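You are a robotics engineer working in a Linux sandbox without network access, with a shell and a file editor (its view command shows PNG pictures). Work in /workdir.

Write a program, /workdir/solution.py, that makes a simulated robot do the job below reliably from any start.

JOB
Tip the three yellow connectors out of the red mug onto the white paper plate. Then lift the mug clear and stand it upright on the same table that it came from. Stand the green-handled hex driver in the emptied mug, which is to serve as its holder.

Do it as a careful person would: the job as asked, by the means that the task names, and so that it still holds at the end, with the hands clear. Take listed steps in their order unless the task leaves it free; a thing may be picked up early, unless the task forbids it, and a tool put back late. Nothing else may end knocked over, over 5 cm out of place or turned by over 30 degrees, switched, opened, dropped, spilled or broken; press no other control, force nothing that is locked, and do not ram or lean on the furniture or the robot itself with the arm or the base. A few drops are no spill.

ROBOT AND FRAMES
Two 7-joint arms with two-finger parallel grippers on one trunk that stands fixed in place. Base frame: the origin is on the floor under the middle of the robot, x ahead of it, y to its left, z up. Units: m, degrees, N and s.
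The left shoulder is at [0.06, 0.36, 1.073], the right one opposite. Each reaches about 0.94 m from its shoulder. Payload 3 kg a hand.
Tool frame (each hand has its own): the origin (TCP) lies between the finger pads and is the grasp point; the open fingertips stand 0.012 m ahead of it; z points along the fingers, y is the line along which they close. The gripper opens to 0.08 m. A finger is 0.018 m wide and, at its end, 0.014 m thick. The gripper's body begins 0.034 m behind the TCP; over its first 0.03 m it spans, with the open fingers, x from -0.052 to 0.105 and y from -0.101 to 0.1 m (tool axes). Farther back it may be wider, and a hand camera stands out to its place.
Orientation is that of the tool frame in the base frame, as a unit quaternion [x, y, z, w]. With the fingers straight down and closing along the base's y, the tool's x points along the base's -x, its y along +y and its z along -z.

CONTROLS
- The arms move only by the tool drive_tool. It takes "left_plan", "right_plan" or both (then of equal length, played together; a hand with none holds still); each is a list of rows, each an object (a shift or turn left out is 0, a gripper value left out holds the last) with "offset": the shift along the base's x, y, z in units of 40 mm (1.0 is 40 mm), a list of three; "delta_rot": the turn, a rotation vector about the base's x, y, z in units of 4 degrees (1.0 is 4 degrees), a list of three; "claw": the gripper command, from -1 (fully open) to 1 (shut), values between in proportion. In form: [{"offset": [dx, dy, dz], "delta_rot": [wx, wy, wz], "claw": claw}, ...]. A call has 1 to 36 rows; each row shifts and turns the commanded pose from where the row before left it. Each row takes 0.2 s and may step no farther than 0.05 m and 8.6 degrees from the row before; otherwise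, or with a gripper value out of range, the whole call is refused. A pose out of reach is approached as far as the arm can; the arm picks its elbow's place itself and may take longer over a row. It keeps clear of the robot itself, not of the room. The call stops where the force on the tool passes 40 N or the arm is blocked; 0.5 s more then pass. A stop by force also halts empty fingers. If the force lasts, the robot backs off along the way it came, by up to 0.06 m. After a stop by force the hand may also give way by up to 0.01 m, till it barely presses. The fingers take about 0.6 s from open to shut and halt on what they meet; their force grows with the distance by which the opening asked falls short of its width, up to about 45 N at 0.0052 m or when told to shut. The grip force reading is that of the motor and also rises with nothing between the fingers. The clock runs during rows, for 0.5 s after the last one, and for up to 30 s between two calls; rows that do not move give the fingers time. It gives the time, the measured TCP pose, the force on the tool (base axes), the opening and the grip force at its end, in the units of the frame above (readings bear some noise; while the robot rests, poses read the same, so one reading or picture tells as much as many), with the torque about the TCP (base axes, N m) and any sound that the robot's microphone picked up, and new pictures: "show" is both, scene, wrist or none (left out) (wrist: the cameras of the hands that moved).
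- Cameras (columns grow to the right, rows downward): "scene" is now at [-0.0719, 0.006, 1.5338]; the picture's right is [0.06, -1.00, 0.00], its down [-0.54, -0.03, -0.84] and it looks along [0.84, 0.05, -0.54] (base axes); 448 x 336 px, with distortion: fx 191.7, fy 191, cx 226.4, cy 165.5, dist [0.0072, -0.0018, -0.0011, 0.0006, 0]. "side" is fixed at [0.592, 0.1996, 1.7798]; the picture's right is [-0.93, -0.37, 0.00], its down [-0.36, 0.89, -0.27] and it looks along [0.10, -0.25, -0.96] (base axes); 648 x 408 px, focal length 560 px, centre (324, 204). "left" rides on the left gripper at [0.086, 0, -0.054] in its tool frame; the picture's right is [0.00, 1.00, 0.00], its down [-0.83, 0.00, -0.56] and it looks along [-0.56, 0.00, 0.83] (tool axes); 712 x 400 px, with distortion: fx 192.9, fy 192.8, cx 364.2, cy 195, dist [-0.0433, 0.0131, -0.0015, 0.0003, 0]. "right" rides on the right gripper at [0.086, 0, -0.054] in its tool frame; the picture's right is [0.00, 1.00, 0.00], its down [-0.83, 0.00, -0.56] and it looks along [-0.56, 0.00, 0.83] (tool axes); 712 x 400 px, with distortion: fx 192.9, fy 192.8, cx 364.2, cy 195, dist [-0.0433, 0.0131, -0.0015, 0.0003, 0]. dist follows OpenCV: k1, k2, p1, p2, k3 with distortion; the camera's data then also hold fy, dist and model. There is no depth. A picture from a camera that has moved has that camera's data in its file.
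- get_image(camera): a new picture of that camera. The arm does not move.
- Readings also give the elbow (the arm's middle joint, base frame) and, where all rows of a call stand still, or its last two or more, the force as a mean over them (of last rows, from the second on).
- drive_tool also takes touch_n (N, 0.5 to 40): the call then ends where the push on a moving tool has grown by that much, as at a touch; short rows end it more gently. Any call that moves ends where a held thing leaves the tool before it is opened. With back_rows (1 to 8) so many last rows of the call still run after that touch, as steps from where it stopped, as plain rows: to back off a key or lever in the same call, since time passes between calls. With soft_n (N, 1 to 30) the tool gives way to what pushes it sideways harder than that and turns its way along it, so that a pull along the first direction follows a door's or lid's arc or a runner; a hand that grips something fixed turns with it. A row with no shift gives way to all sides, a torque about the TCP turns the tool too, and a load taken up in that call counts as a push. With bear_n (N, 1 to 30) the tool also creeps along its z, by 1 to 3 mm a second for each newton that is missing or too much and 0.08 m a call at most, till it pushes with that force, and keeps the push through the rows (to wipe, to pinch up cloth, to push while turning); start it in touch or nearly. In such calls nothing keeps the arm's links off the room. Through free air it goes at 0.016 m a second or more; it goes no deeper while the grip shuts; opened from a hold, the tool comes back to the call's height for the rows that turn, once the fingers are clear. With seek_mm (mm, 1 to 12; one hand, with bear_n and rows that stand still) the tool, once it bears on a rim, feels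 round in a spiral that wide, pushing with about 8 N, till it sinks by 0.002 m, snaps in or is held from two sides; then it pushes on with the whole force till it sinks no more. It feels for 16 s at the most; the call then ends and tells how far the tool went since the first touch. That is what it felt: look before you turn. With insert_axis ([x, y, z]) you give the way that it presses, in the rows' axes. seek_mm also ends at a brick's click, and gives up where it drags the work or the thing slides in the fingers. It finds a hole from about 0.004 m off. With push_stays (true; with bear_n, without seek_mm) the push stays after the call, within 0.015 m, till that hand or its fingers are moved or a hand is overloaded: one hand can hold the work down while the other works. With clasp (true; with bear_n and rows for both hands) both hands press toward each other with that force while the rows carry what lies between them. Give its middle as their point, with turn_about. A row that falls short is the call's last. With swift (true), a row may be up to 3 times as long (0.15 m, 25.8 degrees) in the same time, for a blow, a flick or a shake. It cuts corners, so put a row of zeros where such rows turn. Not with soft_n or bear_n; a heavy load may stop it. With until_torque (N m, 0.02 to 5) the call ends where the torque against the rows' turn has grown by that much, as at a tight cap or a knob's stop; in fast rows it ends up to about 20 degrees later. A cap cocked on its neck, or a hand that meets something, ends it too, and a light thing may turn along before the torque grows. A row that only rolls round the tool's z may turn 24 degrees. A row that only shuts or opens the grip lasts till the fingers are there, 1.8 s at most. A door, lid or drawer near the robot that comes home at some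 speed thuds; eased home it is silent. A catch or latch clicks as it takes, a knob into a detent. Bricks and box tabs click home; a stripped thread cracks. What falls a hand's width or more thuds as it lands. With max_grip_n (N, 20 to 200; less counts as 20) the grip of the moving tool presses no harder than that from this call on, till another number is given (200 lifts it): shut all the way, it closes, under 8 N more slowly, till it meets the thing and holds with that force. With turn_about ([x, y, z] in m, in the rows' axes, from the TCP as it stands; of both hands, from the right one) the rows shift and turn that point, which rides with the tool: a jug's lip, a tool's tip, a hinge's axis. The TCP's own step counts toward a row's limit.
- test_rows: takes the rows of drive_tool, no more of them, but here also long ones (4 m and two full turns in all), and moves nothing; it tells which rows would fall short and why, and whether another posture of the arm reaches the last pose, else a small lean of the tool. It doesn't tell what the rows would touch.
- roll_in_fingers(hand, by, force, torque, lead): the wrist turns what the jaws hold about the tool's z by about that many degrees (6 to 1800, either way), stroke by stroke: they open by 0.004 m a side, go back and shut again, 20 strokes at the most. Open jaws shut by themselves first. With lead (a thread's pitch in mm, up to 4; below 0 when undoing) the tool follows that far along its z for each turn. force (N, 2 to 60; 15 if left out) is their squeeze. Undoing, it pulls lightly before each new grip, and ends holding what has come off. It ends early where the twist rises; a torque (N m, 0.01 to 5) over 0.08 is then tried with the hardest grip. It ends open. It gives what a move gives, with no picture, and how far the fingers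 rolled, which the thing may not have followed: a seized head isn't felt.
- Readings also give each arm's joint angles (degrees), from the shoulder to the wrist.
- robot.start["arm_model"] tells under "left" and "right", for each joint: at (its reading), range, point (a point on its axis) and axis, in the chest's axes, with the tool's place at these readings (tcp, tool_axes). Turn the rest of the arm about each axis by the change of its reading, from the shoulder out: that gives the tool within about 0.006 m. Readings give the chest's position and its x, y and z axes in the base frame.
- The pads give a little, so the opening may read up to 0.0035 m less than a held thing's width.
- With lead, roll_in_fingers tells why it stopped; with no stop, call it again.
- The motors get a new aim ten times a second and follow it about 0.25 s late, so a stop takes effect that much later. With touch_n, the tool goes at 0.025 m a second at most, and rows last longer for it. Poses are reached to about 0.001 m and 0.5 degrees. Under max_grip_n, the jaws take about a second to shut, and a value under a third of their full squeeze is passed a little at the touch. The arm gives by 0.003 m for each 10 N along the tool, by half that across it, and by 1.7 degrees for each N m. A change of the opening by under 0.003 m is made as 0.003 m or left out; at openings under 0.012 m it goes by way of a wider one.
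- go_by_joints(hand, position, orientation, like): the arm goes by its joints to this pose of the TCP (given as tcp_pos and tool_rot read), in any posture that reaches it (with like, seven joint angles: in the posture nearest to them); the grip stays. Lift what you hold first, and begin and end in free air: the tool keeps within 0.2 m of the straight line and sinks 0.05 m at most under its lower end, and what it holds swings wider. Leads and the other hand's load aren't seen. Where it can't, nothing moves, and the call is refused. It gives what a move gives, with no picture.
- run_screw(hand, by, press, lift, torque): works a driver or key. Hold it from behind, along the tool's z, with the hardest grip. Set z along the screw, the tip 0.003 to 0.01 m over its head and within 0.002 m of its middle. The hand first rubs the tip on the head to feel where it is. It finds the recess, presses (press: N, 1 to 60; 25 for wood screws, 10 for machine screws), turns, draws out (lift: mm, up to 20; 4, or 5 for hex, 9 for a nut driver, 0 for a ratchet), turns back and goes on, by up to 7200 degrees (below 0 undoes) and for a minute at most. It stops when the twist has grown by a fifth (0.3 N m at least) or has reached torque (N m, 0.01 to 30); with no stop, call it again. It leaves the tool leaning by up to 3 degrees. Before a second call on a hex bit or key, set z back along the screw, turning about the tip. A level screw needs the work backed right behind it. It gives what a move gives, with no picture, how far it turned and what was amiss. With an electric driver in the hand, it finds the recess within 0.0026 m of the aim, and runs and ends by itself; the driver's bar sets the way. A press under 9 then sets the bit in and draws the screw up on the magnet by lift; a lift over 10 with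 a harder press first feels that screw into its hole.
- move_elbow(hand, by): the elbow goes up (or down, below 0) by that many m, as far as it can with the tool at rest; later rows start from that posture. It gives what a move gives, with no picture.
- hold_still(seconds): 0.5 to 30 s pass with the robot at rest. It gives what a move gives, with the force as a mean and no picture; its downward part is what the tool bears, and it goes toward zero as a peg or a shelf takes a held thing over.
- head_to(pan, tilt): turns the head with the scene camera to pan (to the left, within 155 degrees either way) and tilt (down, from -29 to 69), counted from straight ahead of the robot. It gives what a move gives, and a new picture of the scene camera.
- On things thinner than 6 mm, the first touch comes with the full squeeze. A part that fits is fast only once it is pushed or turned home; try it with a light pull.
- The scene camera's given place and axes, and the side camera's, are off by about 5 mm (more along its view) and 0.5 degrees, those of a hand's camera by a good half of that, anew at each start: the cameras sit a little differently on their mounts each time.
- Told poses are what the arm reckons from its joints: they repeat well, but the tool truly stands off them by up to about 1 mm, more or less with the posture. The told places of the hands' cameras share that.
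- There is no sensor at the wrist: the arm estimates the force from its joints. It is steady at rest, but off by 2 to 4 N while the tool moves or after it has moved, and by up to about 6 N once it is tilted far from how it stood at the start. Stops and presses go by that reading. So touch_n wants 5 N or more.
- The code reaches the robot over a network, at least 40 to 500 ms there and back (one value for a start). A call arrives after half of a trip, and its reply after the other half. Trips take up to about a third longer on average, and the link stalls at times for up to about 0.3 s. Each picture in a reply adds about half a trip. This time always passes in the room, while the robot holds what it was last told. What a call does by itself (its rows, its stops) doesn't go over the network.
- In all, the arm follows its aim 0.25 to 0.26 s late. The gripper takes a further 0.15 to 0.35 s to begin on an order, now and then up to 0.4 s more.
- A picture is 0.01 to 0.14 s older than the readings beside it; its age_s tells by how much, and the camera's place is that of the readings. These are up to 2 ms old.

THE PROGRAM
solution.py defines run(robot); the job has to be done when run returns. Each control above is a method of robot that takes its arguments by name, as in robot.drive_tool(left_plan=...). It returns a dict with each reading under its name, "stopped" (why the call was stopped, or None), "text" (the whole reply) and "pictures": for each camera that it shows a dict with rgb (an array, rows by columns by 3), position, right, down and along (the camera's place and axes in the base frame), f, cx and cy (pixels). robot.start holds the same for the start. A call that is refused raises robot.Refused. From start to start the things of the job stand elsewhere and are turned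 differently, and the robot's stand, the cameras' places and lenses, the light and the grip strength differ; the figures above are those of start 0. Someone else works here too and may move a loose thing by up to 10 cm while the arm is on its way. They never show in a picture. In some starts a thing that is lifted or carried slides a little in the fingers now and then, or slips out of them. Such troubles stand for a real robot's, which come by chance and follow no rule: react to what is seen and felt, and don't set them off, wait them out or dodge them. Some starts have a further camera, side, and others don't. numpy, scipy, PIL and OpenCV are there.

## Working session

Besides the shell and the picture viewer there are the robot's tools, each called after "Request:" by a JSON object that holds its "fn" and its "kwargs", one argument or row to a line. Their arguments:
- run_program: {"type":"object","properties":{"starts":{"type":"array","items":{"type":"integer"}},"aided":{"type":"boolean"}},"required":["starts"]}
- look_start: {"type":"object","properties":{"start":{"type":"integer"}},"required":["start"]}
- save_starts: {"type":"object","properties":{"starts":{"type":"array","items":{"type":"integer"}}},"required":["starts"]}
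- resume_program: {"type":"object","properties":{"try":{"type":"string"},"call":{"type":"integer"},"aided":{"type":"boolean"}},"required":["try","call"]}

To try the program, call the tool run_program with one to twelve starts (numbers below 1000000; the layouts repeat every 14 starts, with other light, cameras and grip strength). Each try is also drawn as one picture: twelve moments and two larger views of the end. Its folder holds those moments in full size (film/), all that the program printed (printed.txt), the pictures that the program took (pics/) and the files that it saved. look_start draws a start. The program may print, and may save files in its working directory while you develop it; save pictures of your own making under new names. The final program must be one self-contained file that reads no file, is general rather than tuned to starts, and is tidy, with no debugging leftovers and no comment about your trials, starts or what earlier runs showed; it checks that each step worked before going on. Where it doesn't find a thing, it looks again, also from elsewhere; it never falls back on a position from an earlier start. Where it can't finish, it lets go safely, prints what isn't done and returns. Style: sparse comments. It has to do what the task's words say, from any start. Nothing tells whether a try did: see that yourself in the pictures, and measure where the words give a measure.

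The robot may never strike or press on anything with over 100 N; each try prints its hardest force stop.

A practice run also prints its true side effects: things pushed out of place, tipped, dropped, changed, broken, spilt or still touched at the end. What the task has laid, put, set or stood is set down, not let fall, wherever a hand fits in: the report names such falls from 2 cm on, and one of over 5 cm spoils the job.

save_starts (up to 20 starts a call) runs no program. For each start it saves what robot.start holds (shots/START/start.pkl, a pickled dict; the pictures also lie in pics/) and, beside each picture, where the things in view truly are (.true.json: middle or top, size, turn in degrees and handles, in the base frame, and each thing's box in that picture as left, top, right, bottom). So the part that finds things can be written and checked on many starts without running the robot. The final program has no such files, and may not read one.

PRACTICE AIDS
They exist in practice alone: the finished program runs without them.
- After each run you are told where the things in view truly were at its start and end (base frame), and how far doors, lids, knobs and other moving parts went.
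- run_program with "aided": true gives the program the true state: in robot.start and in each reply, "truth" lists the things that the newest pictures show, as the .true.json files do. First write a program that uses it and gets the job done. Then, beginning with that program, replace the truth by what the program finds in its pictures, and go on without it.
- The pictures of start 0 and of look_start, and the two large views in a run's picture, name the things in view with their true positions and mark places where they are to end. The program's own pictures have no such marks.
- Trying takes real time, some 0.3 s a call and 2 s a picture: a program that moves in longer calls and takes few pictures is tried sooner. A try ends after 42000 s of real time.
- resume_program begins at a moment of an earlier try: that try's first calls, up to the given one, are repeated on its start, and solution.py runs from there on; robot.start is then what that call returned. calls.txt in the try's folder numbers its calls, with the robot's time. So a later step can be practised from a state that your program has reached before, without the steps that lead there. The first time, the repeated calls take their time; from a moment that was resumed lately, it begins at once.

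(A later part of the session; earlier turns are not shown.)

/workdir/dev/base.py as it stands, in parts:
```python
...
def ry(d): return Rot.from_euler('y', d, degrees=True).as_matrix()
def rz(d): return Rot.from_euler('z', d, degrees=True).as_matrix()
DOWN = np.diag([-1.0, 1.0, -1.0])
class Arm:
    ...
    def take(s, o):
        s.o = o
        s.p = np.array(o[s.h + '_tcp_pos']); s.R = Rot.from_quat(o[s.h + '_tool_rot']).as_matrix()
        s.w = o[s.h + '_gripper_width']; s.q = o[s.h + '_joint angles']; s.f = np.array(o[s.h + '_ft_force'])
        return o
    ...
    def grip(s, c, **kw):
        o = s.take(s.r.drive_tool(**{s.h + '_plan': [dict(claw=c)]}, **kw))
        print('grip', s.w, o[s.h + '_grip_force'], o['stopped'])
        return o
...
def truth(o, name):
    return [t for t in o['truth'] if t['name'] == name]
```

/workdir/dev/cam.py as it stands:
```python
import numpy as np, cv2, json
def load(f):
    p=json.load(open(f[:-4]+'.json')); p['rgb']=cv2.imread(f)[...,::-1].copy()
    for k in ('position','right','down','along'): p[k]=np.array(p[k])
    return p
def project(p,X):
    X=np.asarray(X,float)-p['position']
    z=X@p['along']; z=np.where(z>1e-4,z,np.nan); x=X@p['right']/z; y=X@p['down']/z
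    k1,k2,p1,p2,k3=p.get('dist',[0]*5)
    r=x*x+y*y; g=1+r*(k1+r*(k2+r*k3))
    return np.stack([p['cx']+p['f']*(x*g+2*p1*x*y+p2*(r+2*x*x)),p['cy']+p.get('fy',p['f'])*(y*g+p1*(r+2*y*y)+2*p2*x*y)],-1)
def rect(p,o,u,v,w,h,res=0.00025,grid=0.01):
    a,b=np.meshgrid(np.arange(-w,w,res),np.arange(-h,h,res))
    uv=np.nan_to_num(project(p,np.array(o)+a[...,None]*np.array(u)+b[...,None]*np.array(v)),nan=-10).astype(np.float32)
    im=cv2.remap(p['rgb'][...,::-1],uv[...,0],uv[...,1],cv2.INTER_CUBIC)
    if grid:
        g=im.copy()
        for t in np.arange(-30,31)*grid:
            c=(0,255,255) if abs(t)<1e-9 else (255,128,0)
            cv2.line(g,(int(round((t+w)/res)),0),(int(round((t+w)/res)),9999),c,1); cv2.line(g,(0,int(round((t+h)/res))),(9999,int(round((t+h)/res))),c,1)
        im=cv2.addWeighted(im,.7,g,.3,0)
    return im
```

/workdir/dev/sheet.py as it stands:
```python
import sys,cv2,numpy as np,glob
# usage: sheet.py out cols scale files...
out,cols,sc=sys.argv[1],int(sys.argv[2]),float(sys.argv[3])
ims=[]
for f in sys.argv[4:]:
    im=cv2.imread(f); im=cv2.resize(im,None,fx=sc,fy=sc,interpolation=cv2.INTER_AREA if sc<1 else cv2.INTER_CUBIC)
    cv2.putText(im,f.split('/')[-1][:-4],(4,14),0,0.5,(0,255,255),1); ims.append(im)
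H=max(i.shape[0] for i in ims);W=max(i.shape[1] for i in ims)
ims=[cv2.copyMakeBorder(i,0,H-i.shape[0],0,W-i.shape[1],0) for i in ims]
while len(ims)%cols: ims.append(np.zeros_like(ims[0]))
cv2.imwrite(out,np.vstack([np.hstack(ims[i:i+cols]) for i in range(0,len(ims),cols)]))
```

```bash
cd /workdir; ls runs/004_start0/pics/*.png | grep -v 000_ | grep -v side | xargs -n1 basename | tr '\n' ' '; python3 dev/sheet.py view/a.png 3 0.66 $(ls runs/004_start0/pics/*.png | grep -v 000_ | grep -v side)
```

```text
003_right.png 006_right.png 008_right.png 013_left.png 019_left.png 023_left.png 027_left.png 028_right.png 032_left.png 033_right.png 038_left.png 039_right.png 
```

View /workdir/view/a.png

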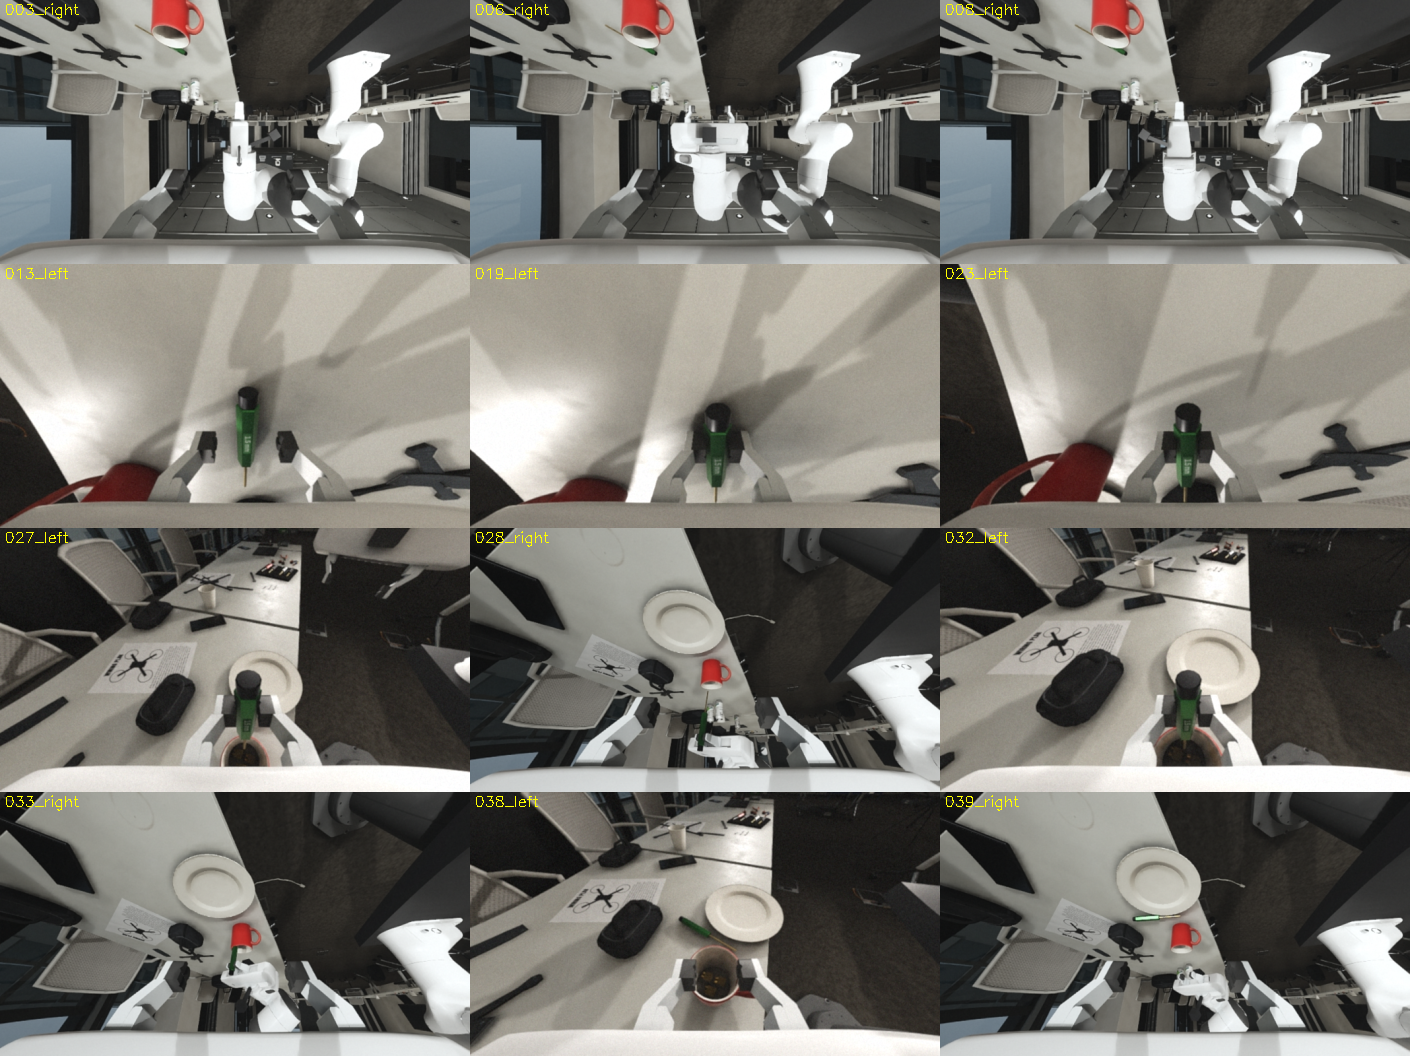

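```bash
cd /workdir; cat > dev/m2.py <<'E'
import sys; sys.path.insert(0,'dev')
from cam import *
d='runs/004_start0/pics/'
ims=[rect(load(d+f+'_right.png'),[0.55,0.12,1.1],[1,0,0],[0,0,-1],0.12,0.13,0.0005,0.02) for f in ('003','006','008')]
cv2.imwrite('view/a.png',np.hstack(ims))
E
python3 dev/m2.py
```

```text
(no output)
```

View /workdir/view/a.png

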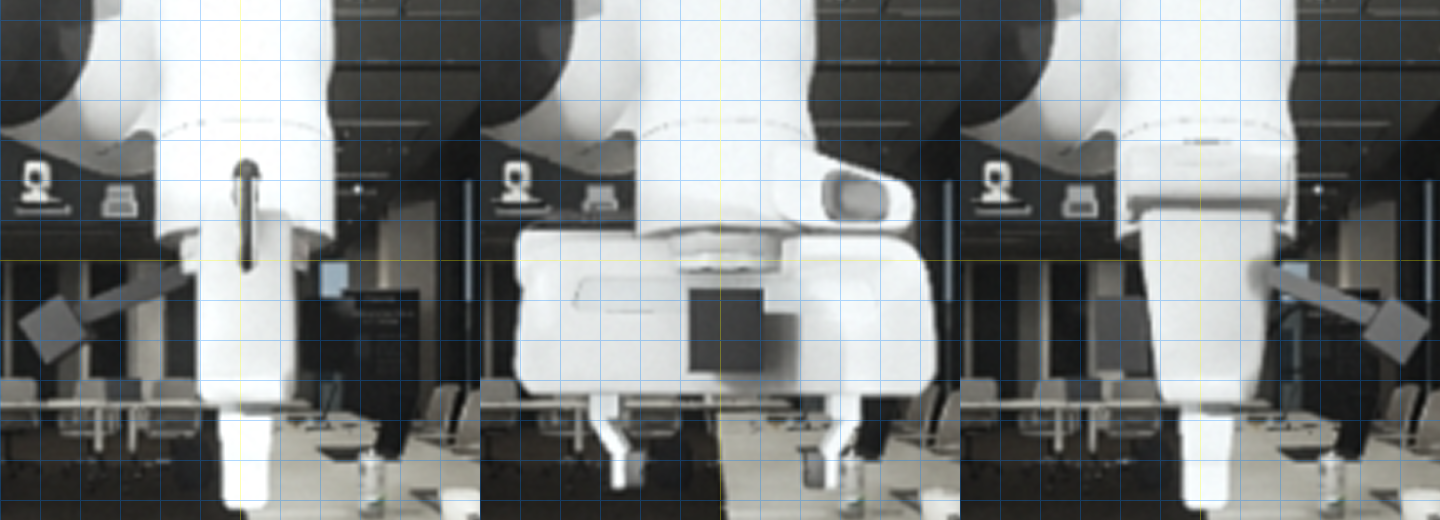

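```bash
cd /workdir; cat > dev/e4.py <<'E'
def run(robot):
    L, a = Arm(robot, 'left'), Arm(robot, 'right')
    last = {}
    def T(name, o):
        t = truth(o, name)
        if t: last[name] = t[0]
        return last[name]
    def quiet(arm, poses, tag, name, step=0.04, turn=8.0, claw=None, **kw):
        rows = arm.rows(poses, step, turn)
        if claw is not None:
            for r in rows: r['claw'] = claw
        for i in range(0, len(rows), 12):
            o = arm.take(robot.drive_tool(**{arm.h + '_plan': rows[i:i + 12]}, **kw))
            t = T(name, o)
            err = np.linalg.norm(arm.p - poses[-1][0]) if i + 12 >= len(rows) else 0
            if tag: print(f"{o['time']:.0f}s {tag} w={arm.w:.4f}", np.round(arm.R.T @ (np.array(t['centre']) - arm.p) * 1000).astype(int), t['centre'], t['yaw'], t['tilt'], (o['stopped'] or '')[:90], o.get('sound', ''), 'ERR %.3f' % err if err > 0.003 else '')
            elif o['stopped'] or err > 0.003: print('STOP', o['stopped'], err, arm.q)
            if o['stopped']: break
        return o
    for n in ('mug', 'paper plate', 'hex driver'): T(n, robot.start)
    first = dict(last)
    def mugc(o):
        m = T('mug', o); c = np.array(m['centre']) - rz(m['yaw']) @ [0.019, 0, 0]; c[2] = 0.74
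        return c, rz(m['yaw'] - 180)
    c, M = mugc(robot.start)
    quiet(L, [(np.array([0.55, 0.35, 1.05]), rz(-45) @ DOWN)], '', 'mug')
    al = 35
    tR = ry(-(90 - al)) @ DOWN @ rz(180); tp = np.array([-0.065, 0, 0.071]); lip = np.array([0.039, 0, 0.095])
    o = quiet(a, [(c + tp + [-0.05, -0.1, 0.2], rz(90) @ DOWN), (c + tp + [-0.05, 0, 0.17], rz(179) @ ry(20) @ DOWN)], '', 'mug')
    for k in range(3):
        c, M = mugc(o)
        o = quiet(a, [(c + M @ (tp - 0.06 * tR[:, 2]), M @ tR)], '', 'mug', claw=0)
        if np.linalg.norm(mugc(o)[0] - c) < 0.003: break
        print('mug moved', T('mug', o))
    quiet(a, [(c + M @ tp, M @ tR)], 'at', 'mug', step=0.015)
    a.grip(1, max_grip_n=200)
    o = quiet(a, [(c + M @ tp + [0, 0, 0.03], M @ tR)], 'lift', 'mug', step=0.01)
    pl = np.array(T('paper plate', o)['centre'])
    psi = -90; d = rz(psi)[:, 0]
    L1 = np.array([pl[0], pl[1], 0.772]) - 0.035 * d
    def pose(th, ps, Lp):
        Rm = rz(ps) @ ry(th); return Lp + Rm @ (tp - lip), Rm @ tR
    def low(th): return max(0, 0.095 * np.cos(np.radians(th)))
    ps = []
    for f in np.linspace(0, 1, 7)[1:]:
        Lp = (c + lip) * (1 - f) + f * L1; Lp[2] = 0.78 + low(70 * f)
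        ps.append(pose(70 * f, psi * f, Lp))
    quiet(a, ps, 'carry', 'mug', step=0.025, turn=6)
    o = quiet(a, [pose(90, psi, L1 + [0, 0, 0.004]), pose(102, psi, L1)], 'tilt', 'mug', step=0.02, turn=5)
    o = quiet(a, [pose(110, psi, L1), pose(120, psi, L1)], 'pour', 'mug', step=0.02, turn=1.6)
    print('conn', [np.round((np.array(t['centre']) - pl) * 1000).astype(int).tolist() for t in truth(o, 'power connector')])
    quiet(a, [pose(110, psi, L1 + [0, 0, 0.02]), pose(70, psi, L1 + [0, 0, 0.05])] + ps[::-1] + [(c + M @ tp + [0, 0, 0.02], M @ tR)], 'back', 'mug')
    o = quiet(a, [(c + M @ tp - [0, 0, 0.01], M @ tR)], 'down', 'mug', step=0.004, touch_n=5)
    a.grip(0); o = quiet(a, [(a.p - 0.06 * a.R[:, 2], a.R), (np.array([0.55, -0.25, 1.0]), a.R)], '', 'mug')
    o = robot.get_image(camera='side')
    for k in range(3):
        d = T('hex driver', o); dc = np.array(d['centre']); yaw = (d['yaw'] + 235) % 360 - 235
        t = rz(yaw)[:, 0]; R = rz(yaw) @ DOWN; g = dc - 0.05 * t
        y0 = -45 if k == 0 else y0
        o = quiet(L, [(np.array([g[0], g[1], 0.95]), rz((yaw + y0) / 2) @ DOWN), (np.array([g[0], g[1], 0.87]), R)], '', 'hex driver', claw=-0.2); y0 = yaw
        if np.linalg.norm(np.array(T('hex driver', o)['centre']) - dc) < 0.003: break
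        print('driver moved', T('hex driver', o))
    quiet(L, [(np.array([g[0], g[1], 0.76]), R)], '', 'hex driver', step=0.02)
    quiet(L, [(np.array([g[0], g[1], 0.7535]), R)], 'at', 'hex driver', step=0.003, touch_n=5)
    L.grip(1)
    o = quiet(L, [(L.p + [0, 0, 0.05], R)], 'lift', 'hex driver', step=0.02)
    c, M = mugc(o)
    az, lam = -70, 5
    u = rz(az)[:, 0]
    Rp = rz(az + 180) @ ry(90 - lam) @ DOWN
    tipl = np.array([-0.136, 0, 0.005]); tip = c + [0, 0, 0.009]; top = tip + [0, 0, 0.12]
    o = quiet(L, [(L.p + [0, 0, 0.1], R), (np.array([c[0], c[1] + 0.1, 0.98]), rz((yaw + 90) / 2) @ DOWN), (np.array([c[0], c[1] + 0.05, 1.0]), rz(az + 180) @ ry(30) @ DOWN), (top - Rp @ tipl, Rp)], 'carry', 'hex driver')
    c, M = mugc(o); tip = c + [0, 0, 0.009]
    d = T('hex driver', o); ce = np.array(d['centre']); gp = L.p + L.R @ [0, 0, 0.005]
    ax = rz(d['yaw']) @ ry(d['tilt']) @ [1, 0, 0]
    tipl = L.R.T @ (ce + 0.086 * ax - L.p); print('tip in hand', tipl.round(3))
    if abs(tipl[1]) > 0.02 or L.w < 0.01: return
    o = quiet(L, [(tip + [0, 0, 0.11] - Rp @ tipl, Rp), (tip + [0, 0, 0.06] - Rp @ tipl, Rp)], 'in', 'hex driver', step=0.02)
    o = quiet(L, [(tip - Rp @ tipl, Rp)], 'in', 'hex driver', step=0.012, touch_n=6)
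    ax = Rp @ (tipl - [0, 0, 0.005]); lean = np.degrees(np.arctan2(-ax @ u, -ax[2]))
    Rq = Rot.from_rotvec(np.cross([0, 0, 1], u) * np.radians(14 - lean)).as_matrix() @ Rp
    o = quiet(L, [(tip - Rq @ tipl, Rq)], 'lean', 'hex driver', step=0.006, touch_n=6)
    L.grip(0.3)
    quiet(L, [(L.p - 0.07 * L.R[:, 2], L.R)], 'away', 'hex driver', step=0.015)
    o = robot.hold_still(seconds=20); print(T('hex driver', o)); print('plate', first['paper plate']['centre'], T('paper plate', o)['centre'])
E
cat dev/base.py dev/e4.py > solution.py
```

```text
(no output)
```

Request:
{"fn": "run_program", "kwargs": {
  "starts": [0,1,4,5,7,8],
  "aided": true
}}

```text
start 0: the program ran to its end; ended at 88 s after 33 calls; force stops 0; side effects: none; picture: runs/005_start0/film.png
truly, at the start (base frame, m): mug middle [0.692, 0.07, 0.787], turned 180.0 degrees; paper plate middle [0.712, -0.14, 0.749], turned -76.0 degrees; power connector middle [0.696, 0.062, 0.751], turned 0.0 degrees; power connector middle [0.724, 0.062, 0.751], turned 0.0 degrees; power connector middle [0.71, 0.085, 0.751], turned 0.0 degrees; second window-side table top top [0.975, 0.413, 0.74], turned -88.0 degrees; hex driver middle [0.811, 0.21, 0.748], turned -59.0 degrees
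truly, at the end (base frame, m): mug middle [0.693, 0.07, 0.787], turned -180.0 degrees; paper plate middle [0.712, -0.14, 0.749], turned -76.0 degrees; power connector middle [0.69, -0.184, 0.749], turned 80.0 degrees; power connector middle [0.713, -0.156, 0.749], turned 133.0 degrees; power connector middle [0.697, -0.169, 0.749], turned 79.0 degrees; second window-side table top top [0.975, 0.413, 0.74], turned -88.0 degrees; hex driver middle [0.718, 0.056, 0.82], turned 112.0 degrees; tool pouch middle [0.937, 0.023, 0.791], turned 90.0 degrees
11s at w=0.0399 [ 5  0 51] [0.692, 0.07, 0.787] 180.0 0   
grip 0.0136 45.0 None
14s lift w=0.0136 [ 7  1 51] [0.691, 0.069, 0.817] 180.0 0   
17s carry w=0.0136 [ 7  0 51] [0.678, 0.036, 0.853] 135.0 35   
20s carry w=0.0136 [ 8  0 51] [0.712, -0.041, 0.852] 90.0 71   
22s tilt w=0.0136 [ 7  0 51] [0.712, -0.071, 0.839] -89.0 104   
26s pour w=0.0136 [12  0 51] [0.712, -0.093, 0.841] -89.0 118   
26s pour w=0.0136 [12  0 51] [0.712, -0.095, 0.841] -89.0 119   
conn [[-22, -44, 0], [1, -16, 0], [-15, -29, 0]]
30s back w=0.0136 [11  0 51] [0.697, -0.004, 0.854] 110.0 54   
33s back w=0.0136 [ 7  0 51] [0.683, 0.062, 0.827] 170.0 12   
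34s back w=0.0136 [ 7  0 51] [0.691, 0.07, 0.807] 180.0 4   
36s down w=0.0136 [ 9  0 51] [0.694, 0.07, 0.79] 180.0 1 stopped in row 8 (right hand): the force on the tool changed by as much as was asked; the   ERR 0.010
grip 0.0399 0.0 None
46s at w=0.0479 [-50   0   6] [0.811, 0.21, 0.748] -59.0 0   
grip 0.0161 44.8 None
50s lift w=0.0161 [-50   0   6] [0.811, 0.21, 0.798] -59.0 0   
53s carry w=0.0161 [-50   0   5] [0.769, 0.186, 0.967] 8.0 0   
56s carry w=0.0161 [-50   1   6] [0.709, 0.17, 0.969] 94.0 26   
59s carry w=0.0161 [-50   0   5] [0.715, 0.063, 0.953] 110.0 85   
tip in hand [-0.136  0.001  0.005]
60s in w=0.0161 [-50   0   5] [0.715, 0.063, 0.895] 115.0 85   
63s in w=0.0161 [-52   0   5] [0.715, 0.063, 0.833] 114.0 85   
65s lean w=0.0161 [-52   0   5] [0.72, 0.052, 0.831] 108.0 76   
grip 0.0283 0.1 None
68s away w=0.0283 [-63   0  73] [0.718, 0.056, 0.82] 112.0 57   
{'name': 'hex driver', 'centre': [0.718, 0.056, 0.82], 'size': [0.172, 0.017, 0.017], 'yaw': 112.0, 'tilt': 57, 'foot_top_z': [0.743, 0.897]}
plate [0.712, -0.14, 0.749] [0.712, -0.14, 0.749]

start 1: the program ran to its end; ended at 91 s after 35 calls; force stops 0; side effects: none; picture: runs/005_start1/film.png
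truly, at the start (base frame, m): mug middle [0.642, -0.03, 0.787], turned 180.0 degrees; paper plate middle [0.735, -0.366, 0.749], turned 95.0 degrees; power connector middle [0.646, -0.038, 0.751], turned 0.0 degrees; power connector middle [0.674, -0.038, 0.751], turned 0.0 degrees; power connector middle [0.66, -0.015, 0.751], turned 0.0 degrees; second window-side table top top [0.925, 0.313, 0.74], turned -88.0 degrees; hex driver middle [0.762, 0.095, 0.748], turned 143.0 degrees
truly, at the end (base frame, m): mug middle [0.642, -0.031, 0.787], turned 179.0 degrees; paper plate middle [0.735, -0.366, 0.749], turned 95.0 degrees; power connector middle [0.722, -0.425, 0.749], turned 118.0 degrees; power connector middle [0.73, -0.366, 0.753], turned 63.0 degrees; power connector middle [0.709, -0.394, 0.753], turned 58.0 degrees; second window-side table top top [0.925, 0.313, 0.74], turned -88.0 degrees; hex driver middle [0.667, -0.044, 0.82], turned 113.0 degrees; tool pouch middle [0.887, -0.077, 0.791], turned 90.0 degrees
11s at w=0.0400 [ 7 -1 50] [0.642, -0.03, 0.787] 180.0 0   
grip 0.0138 44.4 None
14s lift w=0.0137 [ 8  0 51] [0.643, -0.03, 0.818] 180.0 0   
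16s carry w=0.0137 [ 7  0 51] [0.665, -0.127, 0.852] 135.0 36   
20s carry w=0.0137 [ 8  0 51] [0.735, -0.267, 0.851] 91.0 70   
22s tilt w=0.0137 [ 8  1 52] [0.734, -0.297, 0.838] -88.0 103   
25s pour w=0.0137 [ 8  0 52] [0.735, -0.318, 0.845] -90.0 121   
conn [[-13, -59, 0], [-5, 0, 4], [-26, -28, 4]]
28s back w=0.0137 [ 8  0 52] [0.703, -0.199, 0.853] 110.0 55   
31s back w=0.0137 [ 7  0 51] [0.642, -0.053, 0.827] 170.0 9   
32s back w=0.0138 [ 7  1 52] [0.642, -0.031, 0.806] 180.0 1   
34s down w=0.0137 [ 7  1 51] [0.642, -0.031, 0.788] 180.0 0 stopped in row 8 (right hand): the force on the tool changed by as much as was asked; the   ERR 0.010
grip 0.0396 0.0 None
46s at w=0.0480 [-49   1   6] [0.762, 0.095, 0.748] 143.0 0   
grip 0.0163 44.3 None
49s lift w=0.0163 [-50   0   5] [0.762, 0.096, 0.798] 143.0 0   
52s carry w=0.0163 [-50   1   5] [0.696, 0.04, 0.933] -148.0 0   
55s carry w=0.0163 [-50   0   5] [0.688, 0.023, 0.977] -56.0 2   
58s carry w=0.0163 [-50  -1   6] [0.699, 0.062, 0.972] 35.0 23   
61s carry w=0.0163 [-51   0   5] [0.652, 0.016, 0.959] 110.0 54   
62s carry w=0.0163 [-50   1   5] [0.662, -0.04, 0.956] 107.0 85   
tip in hand [-0.136  0.001  0.005]
64s in w=0.0163 [-51   0   5] [0.664, -0.039, 0.894] 111.0 85   
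67s in w=0.0163 [-50   0   5] [0.664, -0.039, 0.834] 111.0 85   
68s lean w=0.0163 [-51   0   5] [0.669, -0.05, 0.832] 110.0 76   
grip 0.0282 0.1 None
71s away w=0.0282 [-64  -1  71] [0.667, -0.044, 0.82] 113.0 57   
{'name': 'hex driver', 'centre': [0.667, -0.044, 0.82], 'size': [0.172, 0.017, 0.017], 'yaw': 113.0, 'tilt': 57, 'foot_top_z': [0.744, 0.897]}
plate [0.735, -0.366, 0.749] [0.735, -0.366, 0.749]

start 4: the program ran to its end; ended at 82 s after 32 calls; force stops 0; side effects: none; picture: runs/005_start4/film.png
truly, at the start (base frame, m): mug middle [0.642, 0.02, 0.787], turned 180.0 degrees; paper plate middle [0.669, -0.264, 0.749], turned 69.0 degrees; power connector middle [0.646, 0.012, 0.751], turned 0.0 degrees; power connector middle [0.674, 0.012, 0.751], turned 0.0 degrees; power connector middle [0.66, 0.035, 0.751], turned 0.0 degrees; second window-side table top top [0.925, 0.363, 0.74], turned -88.0 degrees; hex driver middle [0.659, 0.316, 0.748], turned -4.0 degrees; slim can middle [0.782, 0.516, 0.807], turned 55.0 degrees
truly, at the end (base frame, m): mug middle [0.642, 0.019, 0.787], turned 179.0 degrees; paper plate middle [0.669, -0.265, 0.749], turned 69.0 degrees; power connector middle [0.644, -0.322, 0.749], turned 63.0 degrees; power connector middle [0.674, -0.255, 0.749], turned 66.0 degrees; power connector middle [0.657, -0.306, 0.753], turned 38.0 degrees; second window-side table top top [0.925, 0.363, 0.74], turned -88.0 degrees; hex driver middle [0.667, 0.006, 0.82], turned 113.0 degrees; tool pouch middle [0.887, -0.027, 0.791], turned 90.0 degrees
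11s at w=0.0400 [ 7 -1 51] [0.642, 0.02, 0.787] 180.0 0   
grip 0.0137 36.8 None
14s lift w=0.0137 [ 8  0 50] [0.641, 0.02, 0.819] -180.0 0   
17s carry w=0.0137 [ 7  0 51] [0.631, -0.051, 0.852] 135.0 35   
20s carry w=0.0137 [ 7  0 50] [0.669, -0.165, 0.852] 89.0 70   
22s tilt w=0.0137 [ 7  0 51] [0.669, -0.194, 0.839] -89.0 102   
25s pour w=0.0137 [ 7  0 51] [0.669, -0.217, 0.845] -90.0 120   
conn [[-25, -58, 0], [5, 9, 0], [-12, -42, 4]]
28s back w=0.0137 [ 7  0 50] [0.651, -0.108, 0.855] 110.0 55   
31s back w=0.0137 [ 8  0 51] [0.634, 0.003, 0.828] 170.0 8   
32s back w=0.0137 [ 7  0 50] [0.641, 0.02, 0.808] -180.0 0   
34s down w=0.0137 [ 8 -1 51] [0.642, 0.02, 0.788] 179.0 0 stopped in row 8 (right hand): the force on the tool changed by as much as was asked; the   ERR 0.009
grip 0.0398 0.2 None
43s at w=0.0479 [-50   1   5] [0.659, 0.316, 0.748] -4.0 0   
grip 0.0162 37.1 None
46s lift w=0.0162 [-50   1   5] [0.659, 0.317, 0.798] -4.0 1   
49s carry w=0.0162 [-51   0   5] [0.684, 0.147, 0.974] 62.0 10   
52s carry w=0.0162 [-50  -1   5] [0.659, 0.04, 0.956] 110.0 70   
53s carry w=0.0162 [-50   0   4] [0.664, 0.012, 0.955] 109.0 85   
tip in hand [-0.136 -0.     0.004]
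55s in w=0.0162 [-50   0   5] [0.664, 0.011, 0.895] 114.0 85   
58s in w=0.0162 [-50  -1   5] [0.664, 0.011, 0.833] 108.0 85   
59s lean w=0.0162 [-50   0   5] [0.668, -0.001, 0.833] 112.0 76   
grip 0.0283 0.0 None
62s away w=0.0283 [-64  -2  71] [0.667, 0.006, 0.82] 113.0 57   
{'name': 'hex driver', 'centre': [0.667, 0.006, 0.82], 'size': [0.172, 0.017, 0.017], 'yaw': 113.0, 'tilt': 57, 'foot_top_z': [0.743, 0.897]}
plate [0.669, -0.264, 0.749] [0.669, -0.265, 0.749]

start 5: the program ran to its end; ended at 86 s after 32 calls; force stops 0; side effects: none; picture: runs/005_start5/film.png
truly, at the start (base frame, m): mug middle [0.642, -0.03, 0.787], turned 180.0 degrees; paper plate middle [0.669, -0.229, 0.749], turned 95.0 degrees; power connector middle [0.646, -0.038, 0.751], turned 0.0 degrees; power connector middle [0.674, -0.038, 0.751], turned 0.0 degrees; power connector middle [0.66, -0.015, 0.751], turned 0.0 degrees; second window-side table top top [0.925, 0.313, 0.74], turned -88.0 degrees; hex driver middle [0.621, 0.374, 0.748], turned -4.0 degrees
truly, at the end (base frame, m): mug middle [0.643, -0.03, 0.787], turned 180.0 degrees; paper plate middle [0.669, -0.229, 0.749], turned 95.0 degrees; power connector middle [0.652, -0.266, 0.749], turned -121.0 degrees; power connector middle [0.667, -0.232, 0.749], turned 162.0 degrees; power connector middle [0.661, -0.251, 0.749], turned -107.0 degrees; second window-side table top top [0.925, 0.313, 0.74], turned -88.0 degrees; hex driver middle [0.668, -0.043, 0.82], turned 111.0 degrees; tool pouch middle [0.887, -0.077, 0.791], turned 90.0 degrees
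11s at w=0.0400 [ 7 -1 52] [0.642, -0.03, 0.787] 180.0 0   
grip 0.0138 22.7 None
14s lift w=0.0139 [ 7  0 51] [0.643, -0.029, 0.818] -180.0 1   
17s carry w=0.0139 [ 6  0 51] [0.631, -0.059, 0.852] 135.0 35   
20s carry w=0.0139 [ 6  1 52] [0.668, -0.129, 0.85] 90.0 70   
23s tilt w=0.0139 [ 7  0 52] [0.668, -0.158, 0.839] -89.0 103   
27s pour w=0.0139 [ 6  1 52] [0.669, -0.182, 0.846] -89.0 121   
conn [[-17, -37, 0], [-2, -3, 0], [-8, -22, 0]]
30s back w=0.0139 [ 7  0 51] [0.651, -0.09, 0.855] 111.0 55   
33s back w=0.0139 [ 7 -1 52] [0.634, -0.036, 0.827] 170.0 9   
34s back w=0.0139 [ 6  0 52] [0.642, -0.03, 0.806] 179.0 2   
36s down w=0.0139 [ 8  0 52] [0.643, -0.03, 0.788] 180.0 0 stopped in row 7 (right hand): the force on the tool changed by as much as was asked; the   ERR 0.010
grip 0.0398 0.0 None
45s at w=0.0480 [-51   0   6] [0.621, 0.374, 0.748] -4.0 0   
grip 0.0166 23.5 None
48s lift w=0.0166 [-51   0   5] [0.622, 0.374, 0.798] -3.0 1   
52s carry w=0.0166 [-52   1   6] [0.699, 0.105, 0.975] 43.0 0   
54s carry w=0.0166 [-52   1   5] [0.65, 0.034, 0.961] 110.0 46   
56s carry w=0.0166 [-52   1   5] [0.663, -0.038, 0.953] 111.0 85   
tip in hand [-0.138  0.002  0.005]
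58s in w=0.0166 [-52   1   5] [0.665, -0.036, 0.894] 116.0 85   
61s in w=0.0166 [-52   1   5] [0.666, -0.036, 0.834] 116.0 85   
62s lean w=0.0166 [-52   1   5] [0.67, -0.05, 0.833] 112.0 76   
grip 0.0286 0.1 None
65s away w=0.0286 [-66   0  71] [0.668, -0.043, 0.82] 111.0 57   
{'name': 'hex driver', 'centre': [0.668, -0.043, 0.82], 'size': [0.172, 0.017, 0.017], 'yaw': 111.0, 'tilt': 57, 'foot_top_z': [0.743, 0.897]}
plate [0.669, -0.229, 0.749] [0.669, -0.229, 0.749]

start 7: the program ran to its end; ended at 101 s after 34 calls; force stops 0; side effects: none; picture: runs/005_start7/film.png
truly, at the start (base frame, m): mug middle [0.642, 0.02, 0.787], turned 180.0 degrees; paper plate middle [0.68, -0.243, 0.749], turned -83.0 degrees; power connector middle [0.646, 0.012, 0.751], turned 0.0 degrees; power connector middle [0.674, 0.012, 0.751], turned 0.0 degrees; power connector middle [0.66, 0.035, 0.751], turned 0.0 degrees; second window-side table top top [0.925, 0.363, 0.74], turned -88.0 degrees; hex driver middle [0.754, 0.215, 0.748], turned -124.0 degrees
truly, at the end (base frame, m): mug middle [0.659, 0.021, 0.787], turned -178.0 degrees; paper plate middle [0.68, -0.243, 0.749], turned -83.0 degrees; power connector middle [0.662, -0.285, 0.749], turned 56.0 degrees; power connector middle [0.667, -0.261, 0.749], turned 138.0 degrees; power connector middle [0.7, -0.278, 0.749], turned 30.0 degrees; second window-side table top top [0.925, 0.363, 0.74], turned -88.0 degrees; hex driver middle [0.685, 0.008, 0.82], turned 111.0 degrees; tool pouch middle [0.887, -0.027, 0.791], turned 90.0 degrees; carbon frame middle [1.042, 0.242, 0.744], turned 30.0 degrees
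13s at w=0.0400 [ 7 -1 51] [0.642, 0.02, 0.787] 180.0 0   
grip 0.0139 27.9 None
17s lift w=0.0139 [ 8  0 52] [0.643, 0.02, 0.818] -180.0 0   
20s carry w=0.0139 [ 9  0 52] [0.638, -0.042, 0.852] 135.0 35   
23s carry w=0.0139 [ 9  1 52] [0.679, -0.145, 0.85] 90.0 70   
26s tilt w=0.0139 [13  2 56] [0.678, -0.175, 0.83] -89.0 99   
29s pour w=0.0139 [14  1 56] [0.68, -0.192, 0.837] -89.0 116   
30s pour w=0.0139 [13  1 56] [0.68, -0.194, 0.839] -89.0 117   
conn [[-18, -42, 0], [-13, -18, 0], [20, -35, 0]]
34s back w=0.0139 [16  0 55] [0.662, -0.099, 0.851] 110.0 48   
37s back w=0.0139 [15  0 54] [0.643, 0.005, 0.831] 170.0 2   
38s back w=0.0139 [14  0 54] [0.648, 0.02, 0.811] -180.0 6   
41s down w=0.0139 [15  0 53] [0.649, 0.02, 0.789] 180.0 6 stopped in row 8 (right hand): the force on the tool changed by as much as was asked; the   ERR 0.007
grip 0.04 0.1 None
54s at w=0.0480 [-51   0   6] [0.754, 0.215, 0.748] -124.0 0   
grip 0.0164 27.8 None
57s lift w=0.0164 [-50   1   6] [0.754, 0.214, 0.799] -124.0 0   
61s carry w=0.0164 [-51   1   6] [0.744, 0.129, 0.947] -55.0 0   
64s carry w=0.0164 [-51  -1   6] [0.72, 0.128, 0.972] 33.0 14   
68s carry w=0.0164 [-50   0   6] [0.669, 0.086, 0.962] 110.0 45   
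70s carry w=0.0164 [-50   1   7] [0.681, 0.014, 0.955] 114.0 85   
tip in hand [-0.136  0.001  0.007]
71s in w=0.0164 [-50   0   7] [0.681, 0.015, 0.895] 108.0 85   
75s in w=0.0164 [-51  -1   7] [0.682, 0.015, 0.833] 108.0 85   
76s lean w=0.0164 [-51   0   7] [0.686, 0.002, 0.832] 109.0 75   
grip 0.0285 0.1 None
80s away w=0.0285 [-64  -2  75] [0.685, 0.008, 0.82] 111.0 57   
{'name': 'hex driver', 'centre': [0.685, 0.008, 0.82], 'size': [0.172, 0.017, 0.017], 'yaw': 111.0, 'tilt': 57, 'foot_top_z': [0.743, 0.897]}
plate [0.68, -0.243, 0.749] [0.68, -0.243, 0.749]

start 8: the program ran to its end; ended at 53 s after 24 calls; force stops 0; side effects: none; picture: runs/005_start8/film.png
truly, at the start (base frame, m): mug middle [0.642, 0.02, 0.787], turned 180.0 degrees; paper plate middle [0.674, -0.313, 0.749], turned 176.0 degrees; power connector middle [0.646, 0.012, 0.751], turned 0.0 degrees; power connector middle [0.674, 0.012, 0.751], turned 0.0 degrees; power connector middle [0.66, 0.035, 0.751], turned 0.0 degrees; second window-side table top top [0.925, 0.363, 0.74], turned -88.0 degrees; hex driver middle [0.751, 0.114, 0.748], turned -91.0 degrees; tool pouch middle [0.887, -0.027, 0.791], turned 90.0 degrees
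truly, at the end (base frame, m): mug middle [0.646, 0.019, 0.787], turned 180.0 degrees; paper plate middle [0.674, -0.313, 0.749], turned 176.0 degrees; power connector middle [0.654, -0.359, 0.749], turned 44.0 degrees; power connector middle [0.667, -0.328, 0.749], turned -40.0 degrees; power connector middle [0.701, -0.353, 0.753], turned 110.0 degrees; second window-side table top top [0.925, 0.363, 0.74], turned -88.0 degrees; hex driver middle [0.751, 0.116, 0.748], turned -92.0 degrees; tool pouch middle [0.887, -0.027, 0.791], turned 90.0 degrees; carbon frame middle [1.042, 0.242, 0.744], turned 30.0 degrees; slim can middle [0.782, 0.516, 0.807], turned 55.0 degrees; build sheet middle [1.052, -0.117, 0.74], its own corners [[0.877, -0.069, 0.74], [0.949, -0.267, 0.74], [1.228, -0.165, 0.741], [1.156, 0.032, 0.74]], 100% lying open; slim can middle [0.876, 0.591, 0.807], turned 13.0 degrees
13s at w=0.0399 [ 8  0 52] [0.642, 0.02, 0.787] 180.0 0   
grip 0.0139 30.2 None
16s lift w=0.0139 [ 8  0 51] [0.642, 0.019, 0.818] 180.0 0   
19s carry w=0.0139 [ 8  0 51] [0.634, -0.076, 0.853] 135.0 35   
22s carry w=0.0139 [ 7  0 55] [0.674, -0.213, 0.848] 89.0 69   
24s tilt w=0.0139 [ 9  1 55] [0.673, -0.241, 0.835] -87.0 102   
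27s pour w=0.0139 [ 9  0 55] [0.674, -0.263, 0.842] -90.0 119   
conn [[-20, -46, 0], [-7, -15, 0], [27, -40, 4]]
31s back w=0.0139 [13  0 54] [0.657, -0.152, 0.851] 110.0 49   
34s back w=0.0139 [ 7  0 56] [0.638, -0.003, 0.824] 170.0 10   
35s back w=0.0139 [ 7  0 56] [0.645, 0.019, 0.804] 180.0 2   
37s down w=0.0139 [ 8  0 56] [0.646, 0.02, 0.788] 180.0 0 stopped in row 7 (right hand): the force on the tool changed by as much as was asked; the   ERR 0.013
grip 0.0396 0.1 None
48s at w=0.0479 [-50  -1   6] [0.751, 0.114, 0.748] -91.0 0   
grip 0.0165 30.8 None
52s lift w=0.0000 [-48   0  56] [0.751, 0.116, 0.748] -92.0 0 stopped in row 3 (left hand): the held thing left the tool; the commanded pose is now the   
53s carry w=0.0000 [-49  -1  82] [0.751, 0.116, 0.748] -92.0 0 stopped in row 1 (left hand): the held thing left the tool; the commanded pose is now the   
tip in hand [-0.135 -0.002  0.082]
```

```bash
cd /workdir
python3 - <<'E'
s=open('/workdir/dev/e4.py').read()
s="import builtins\n_f=open('log.txt','w')\ndef print(*a): builtins.print(*a,file=_f,flush=True)\n"+s
open('/workdir/solution.py','w').write(open('/workdir/dev/base.py').read()+s)
E
```

```text
(no output)
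```

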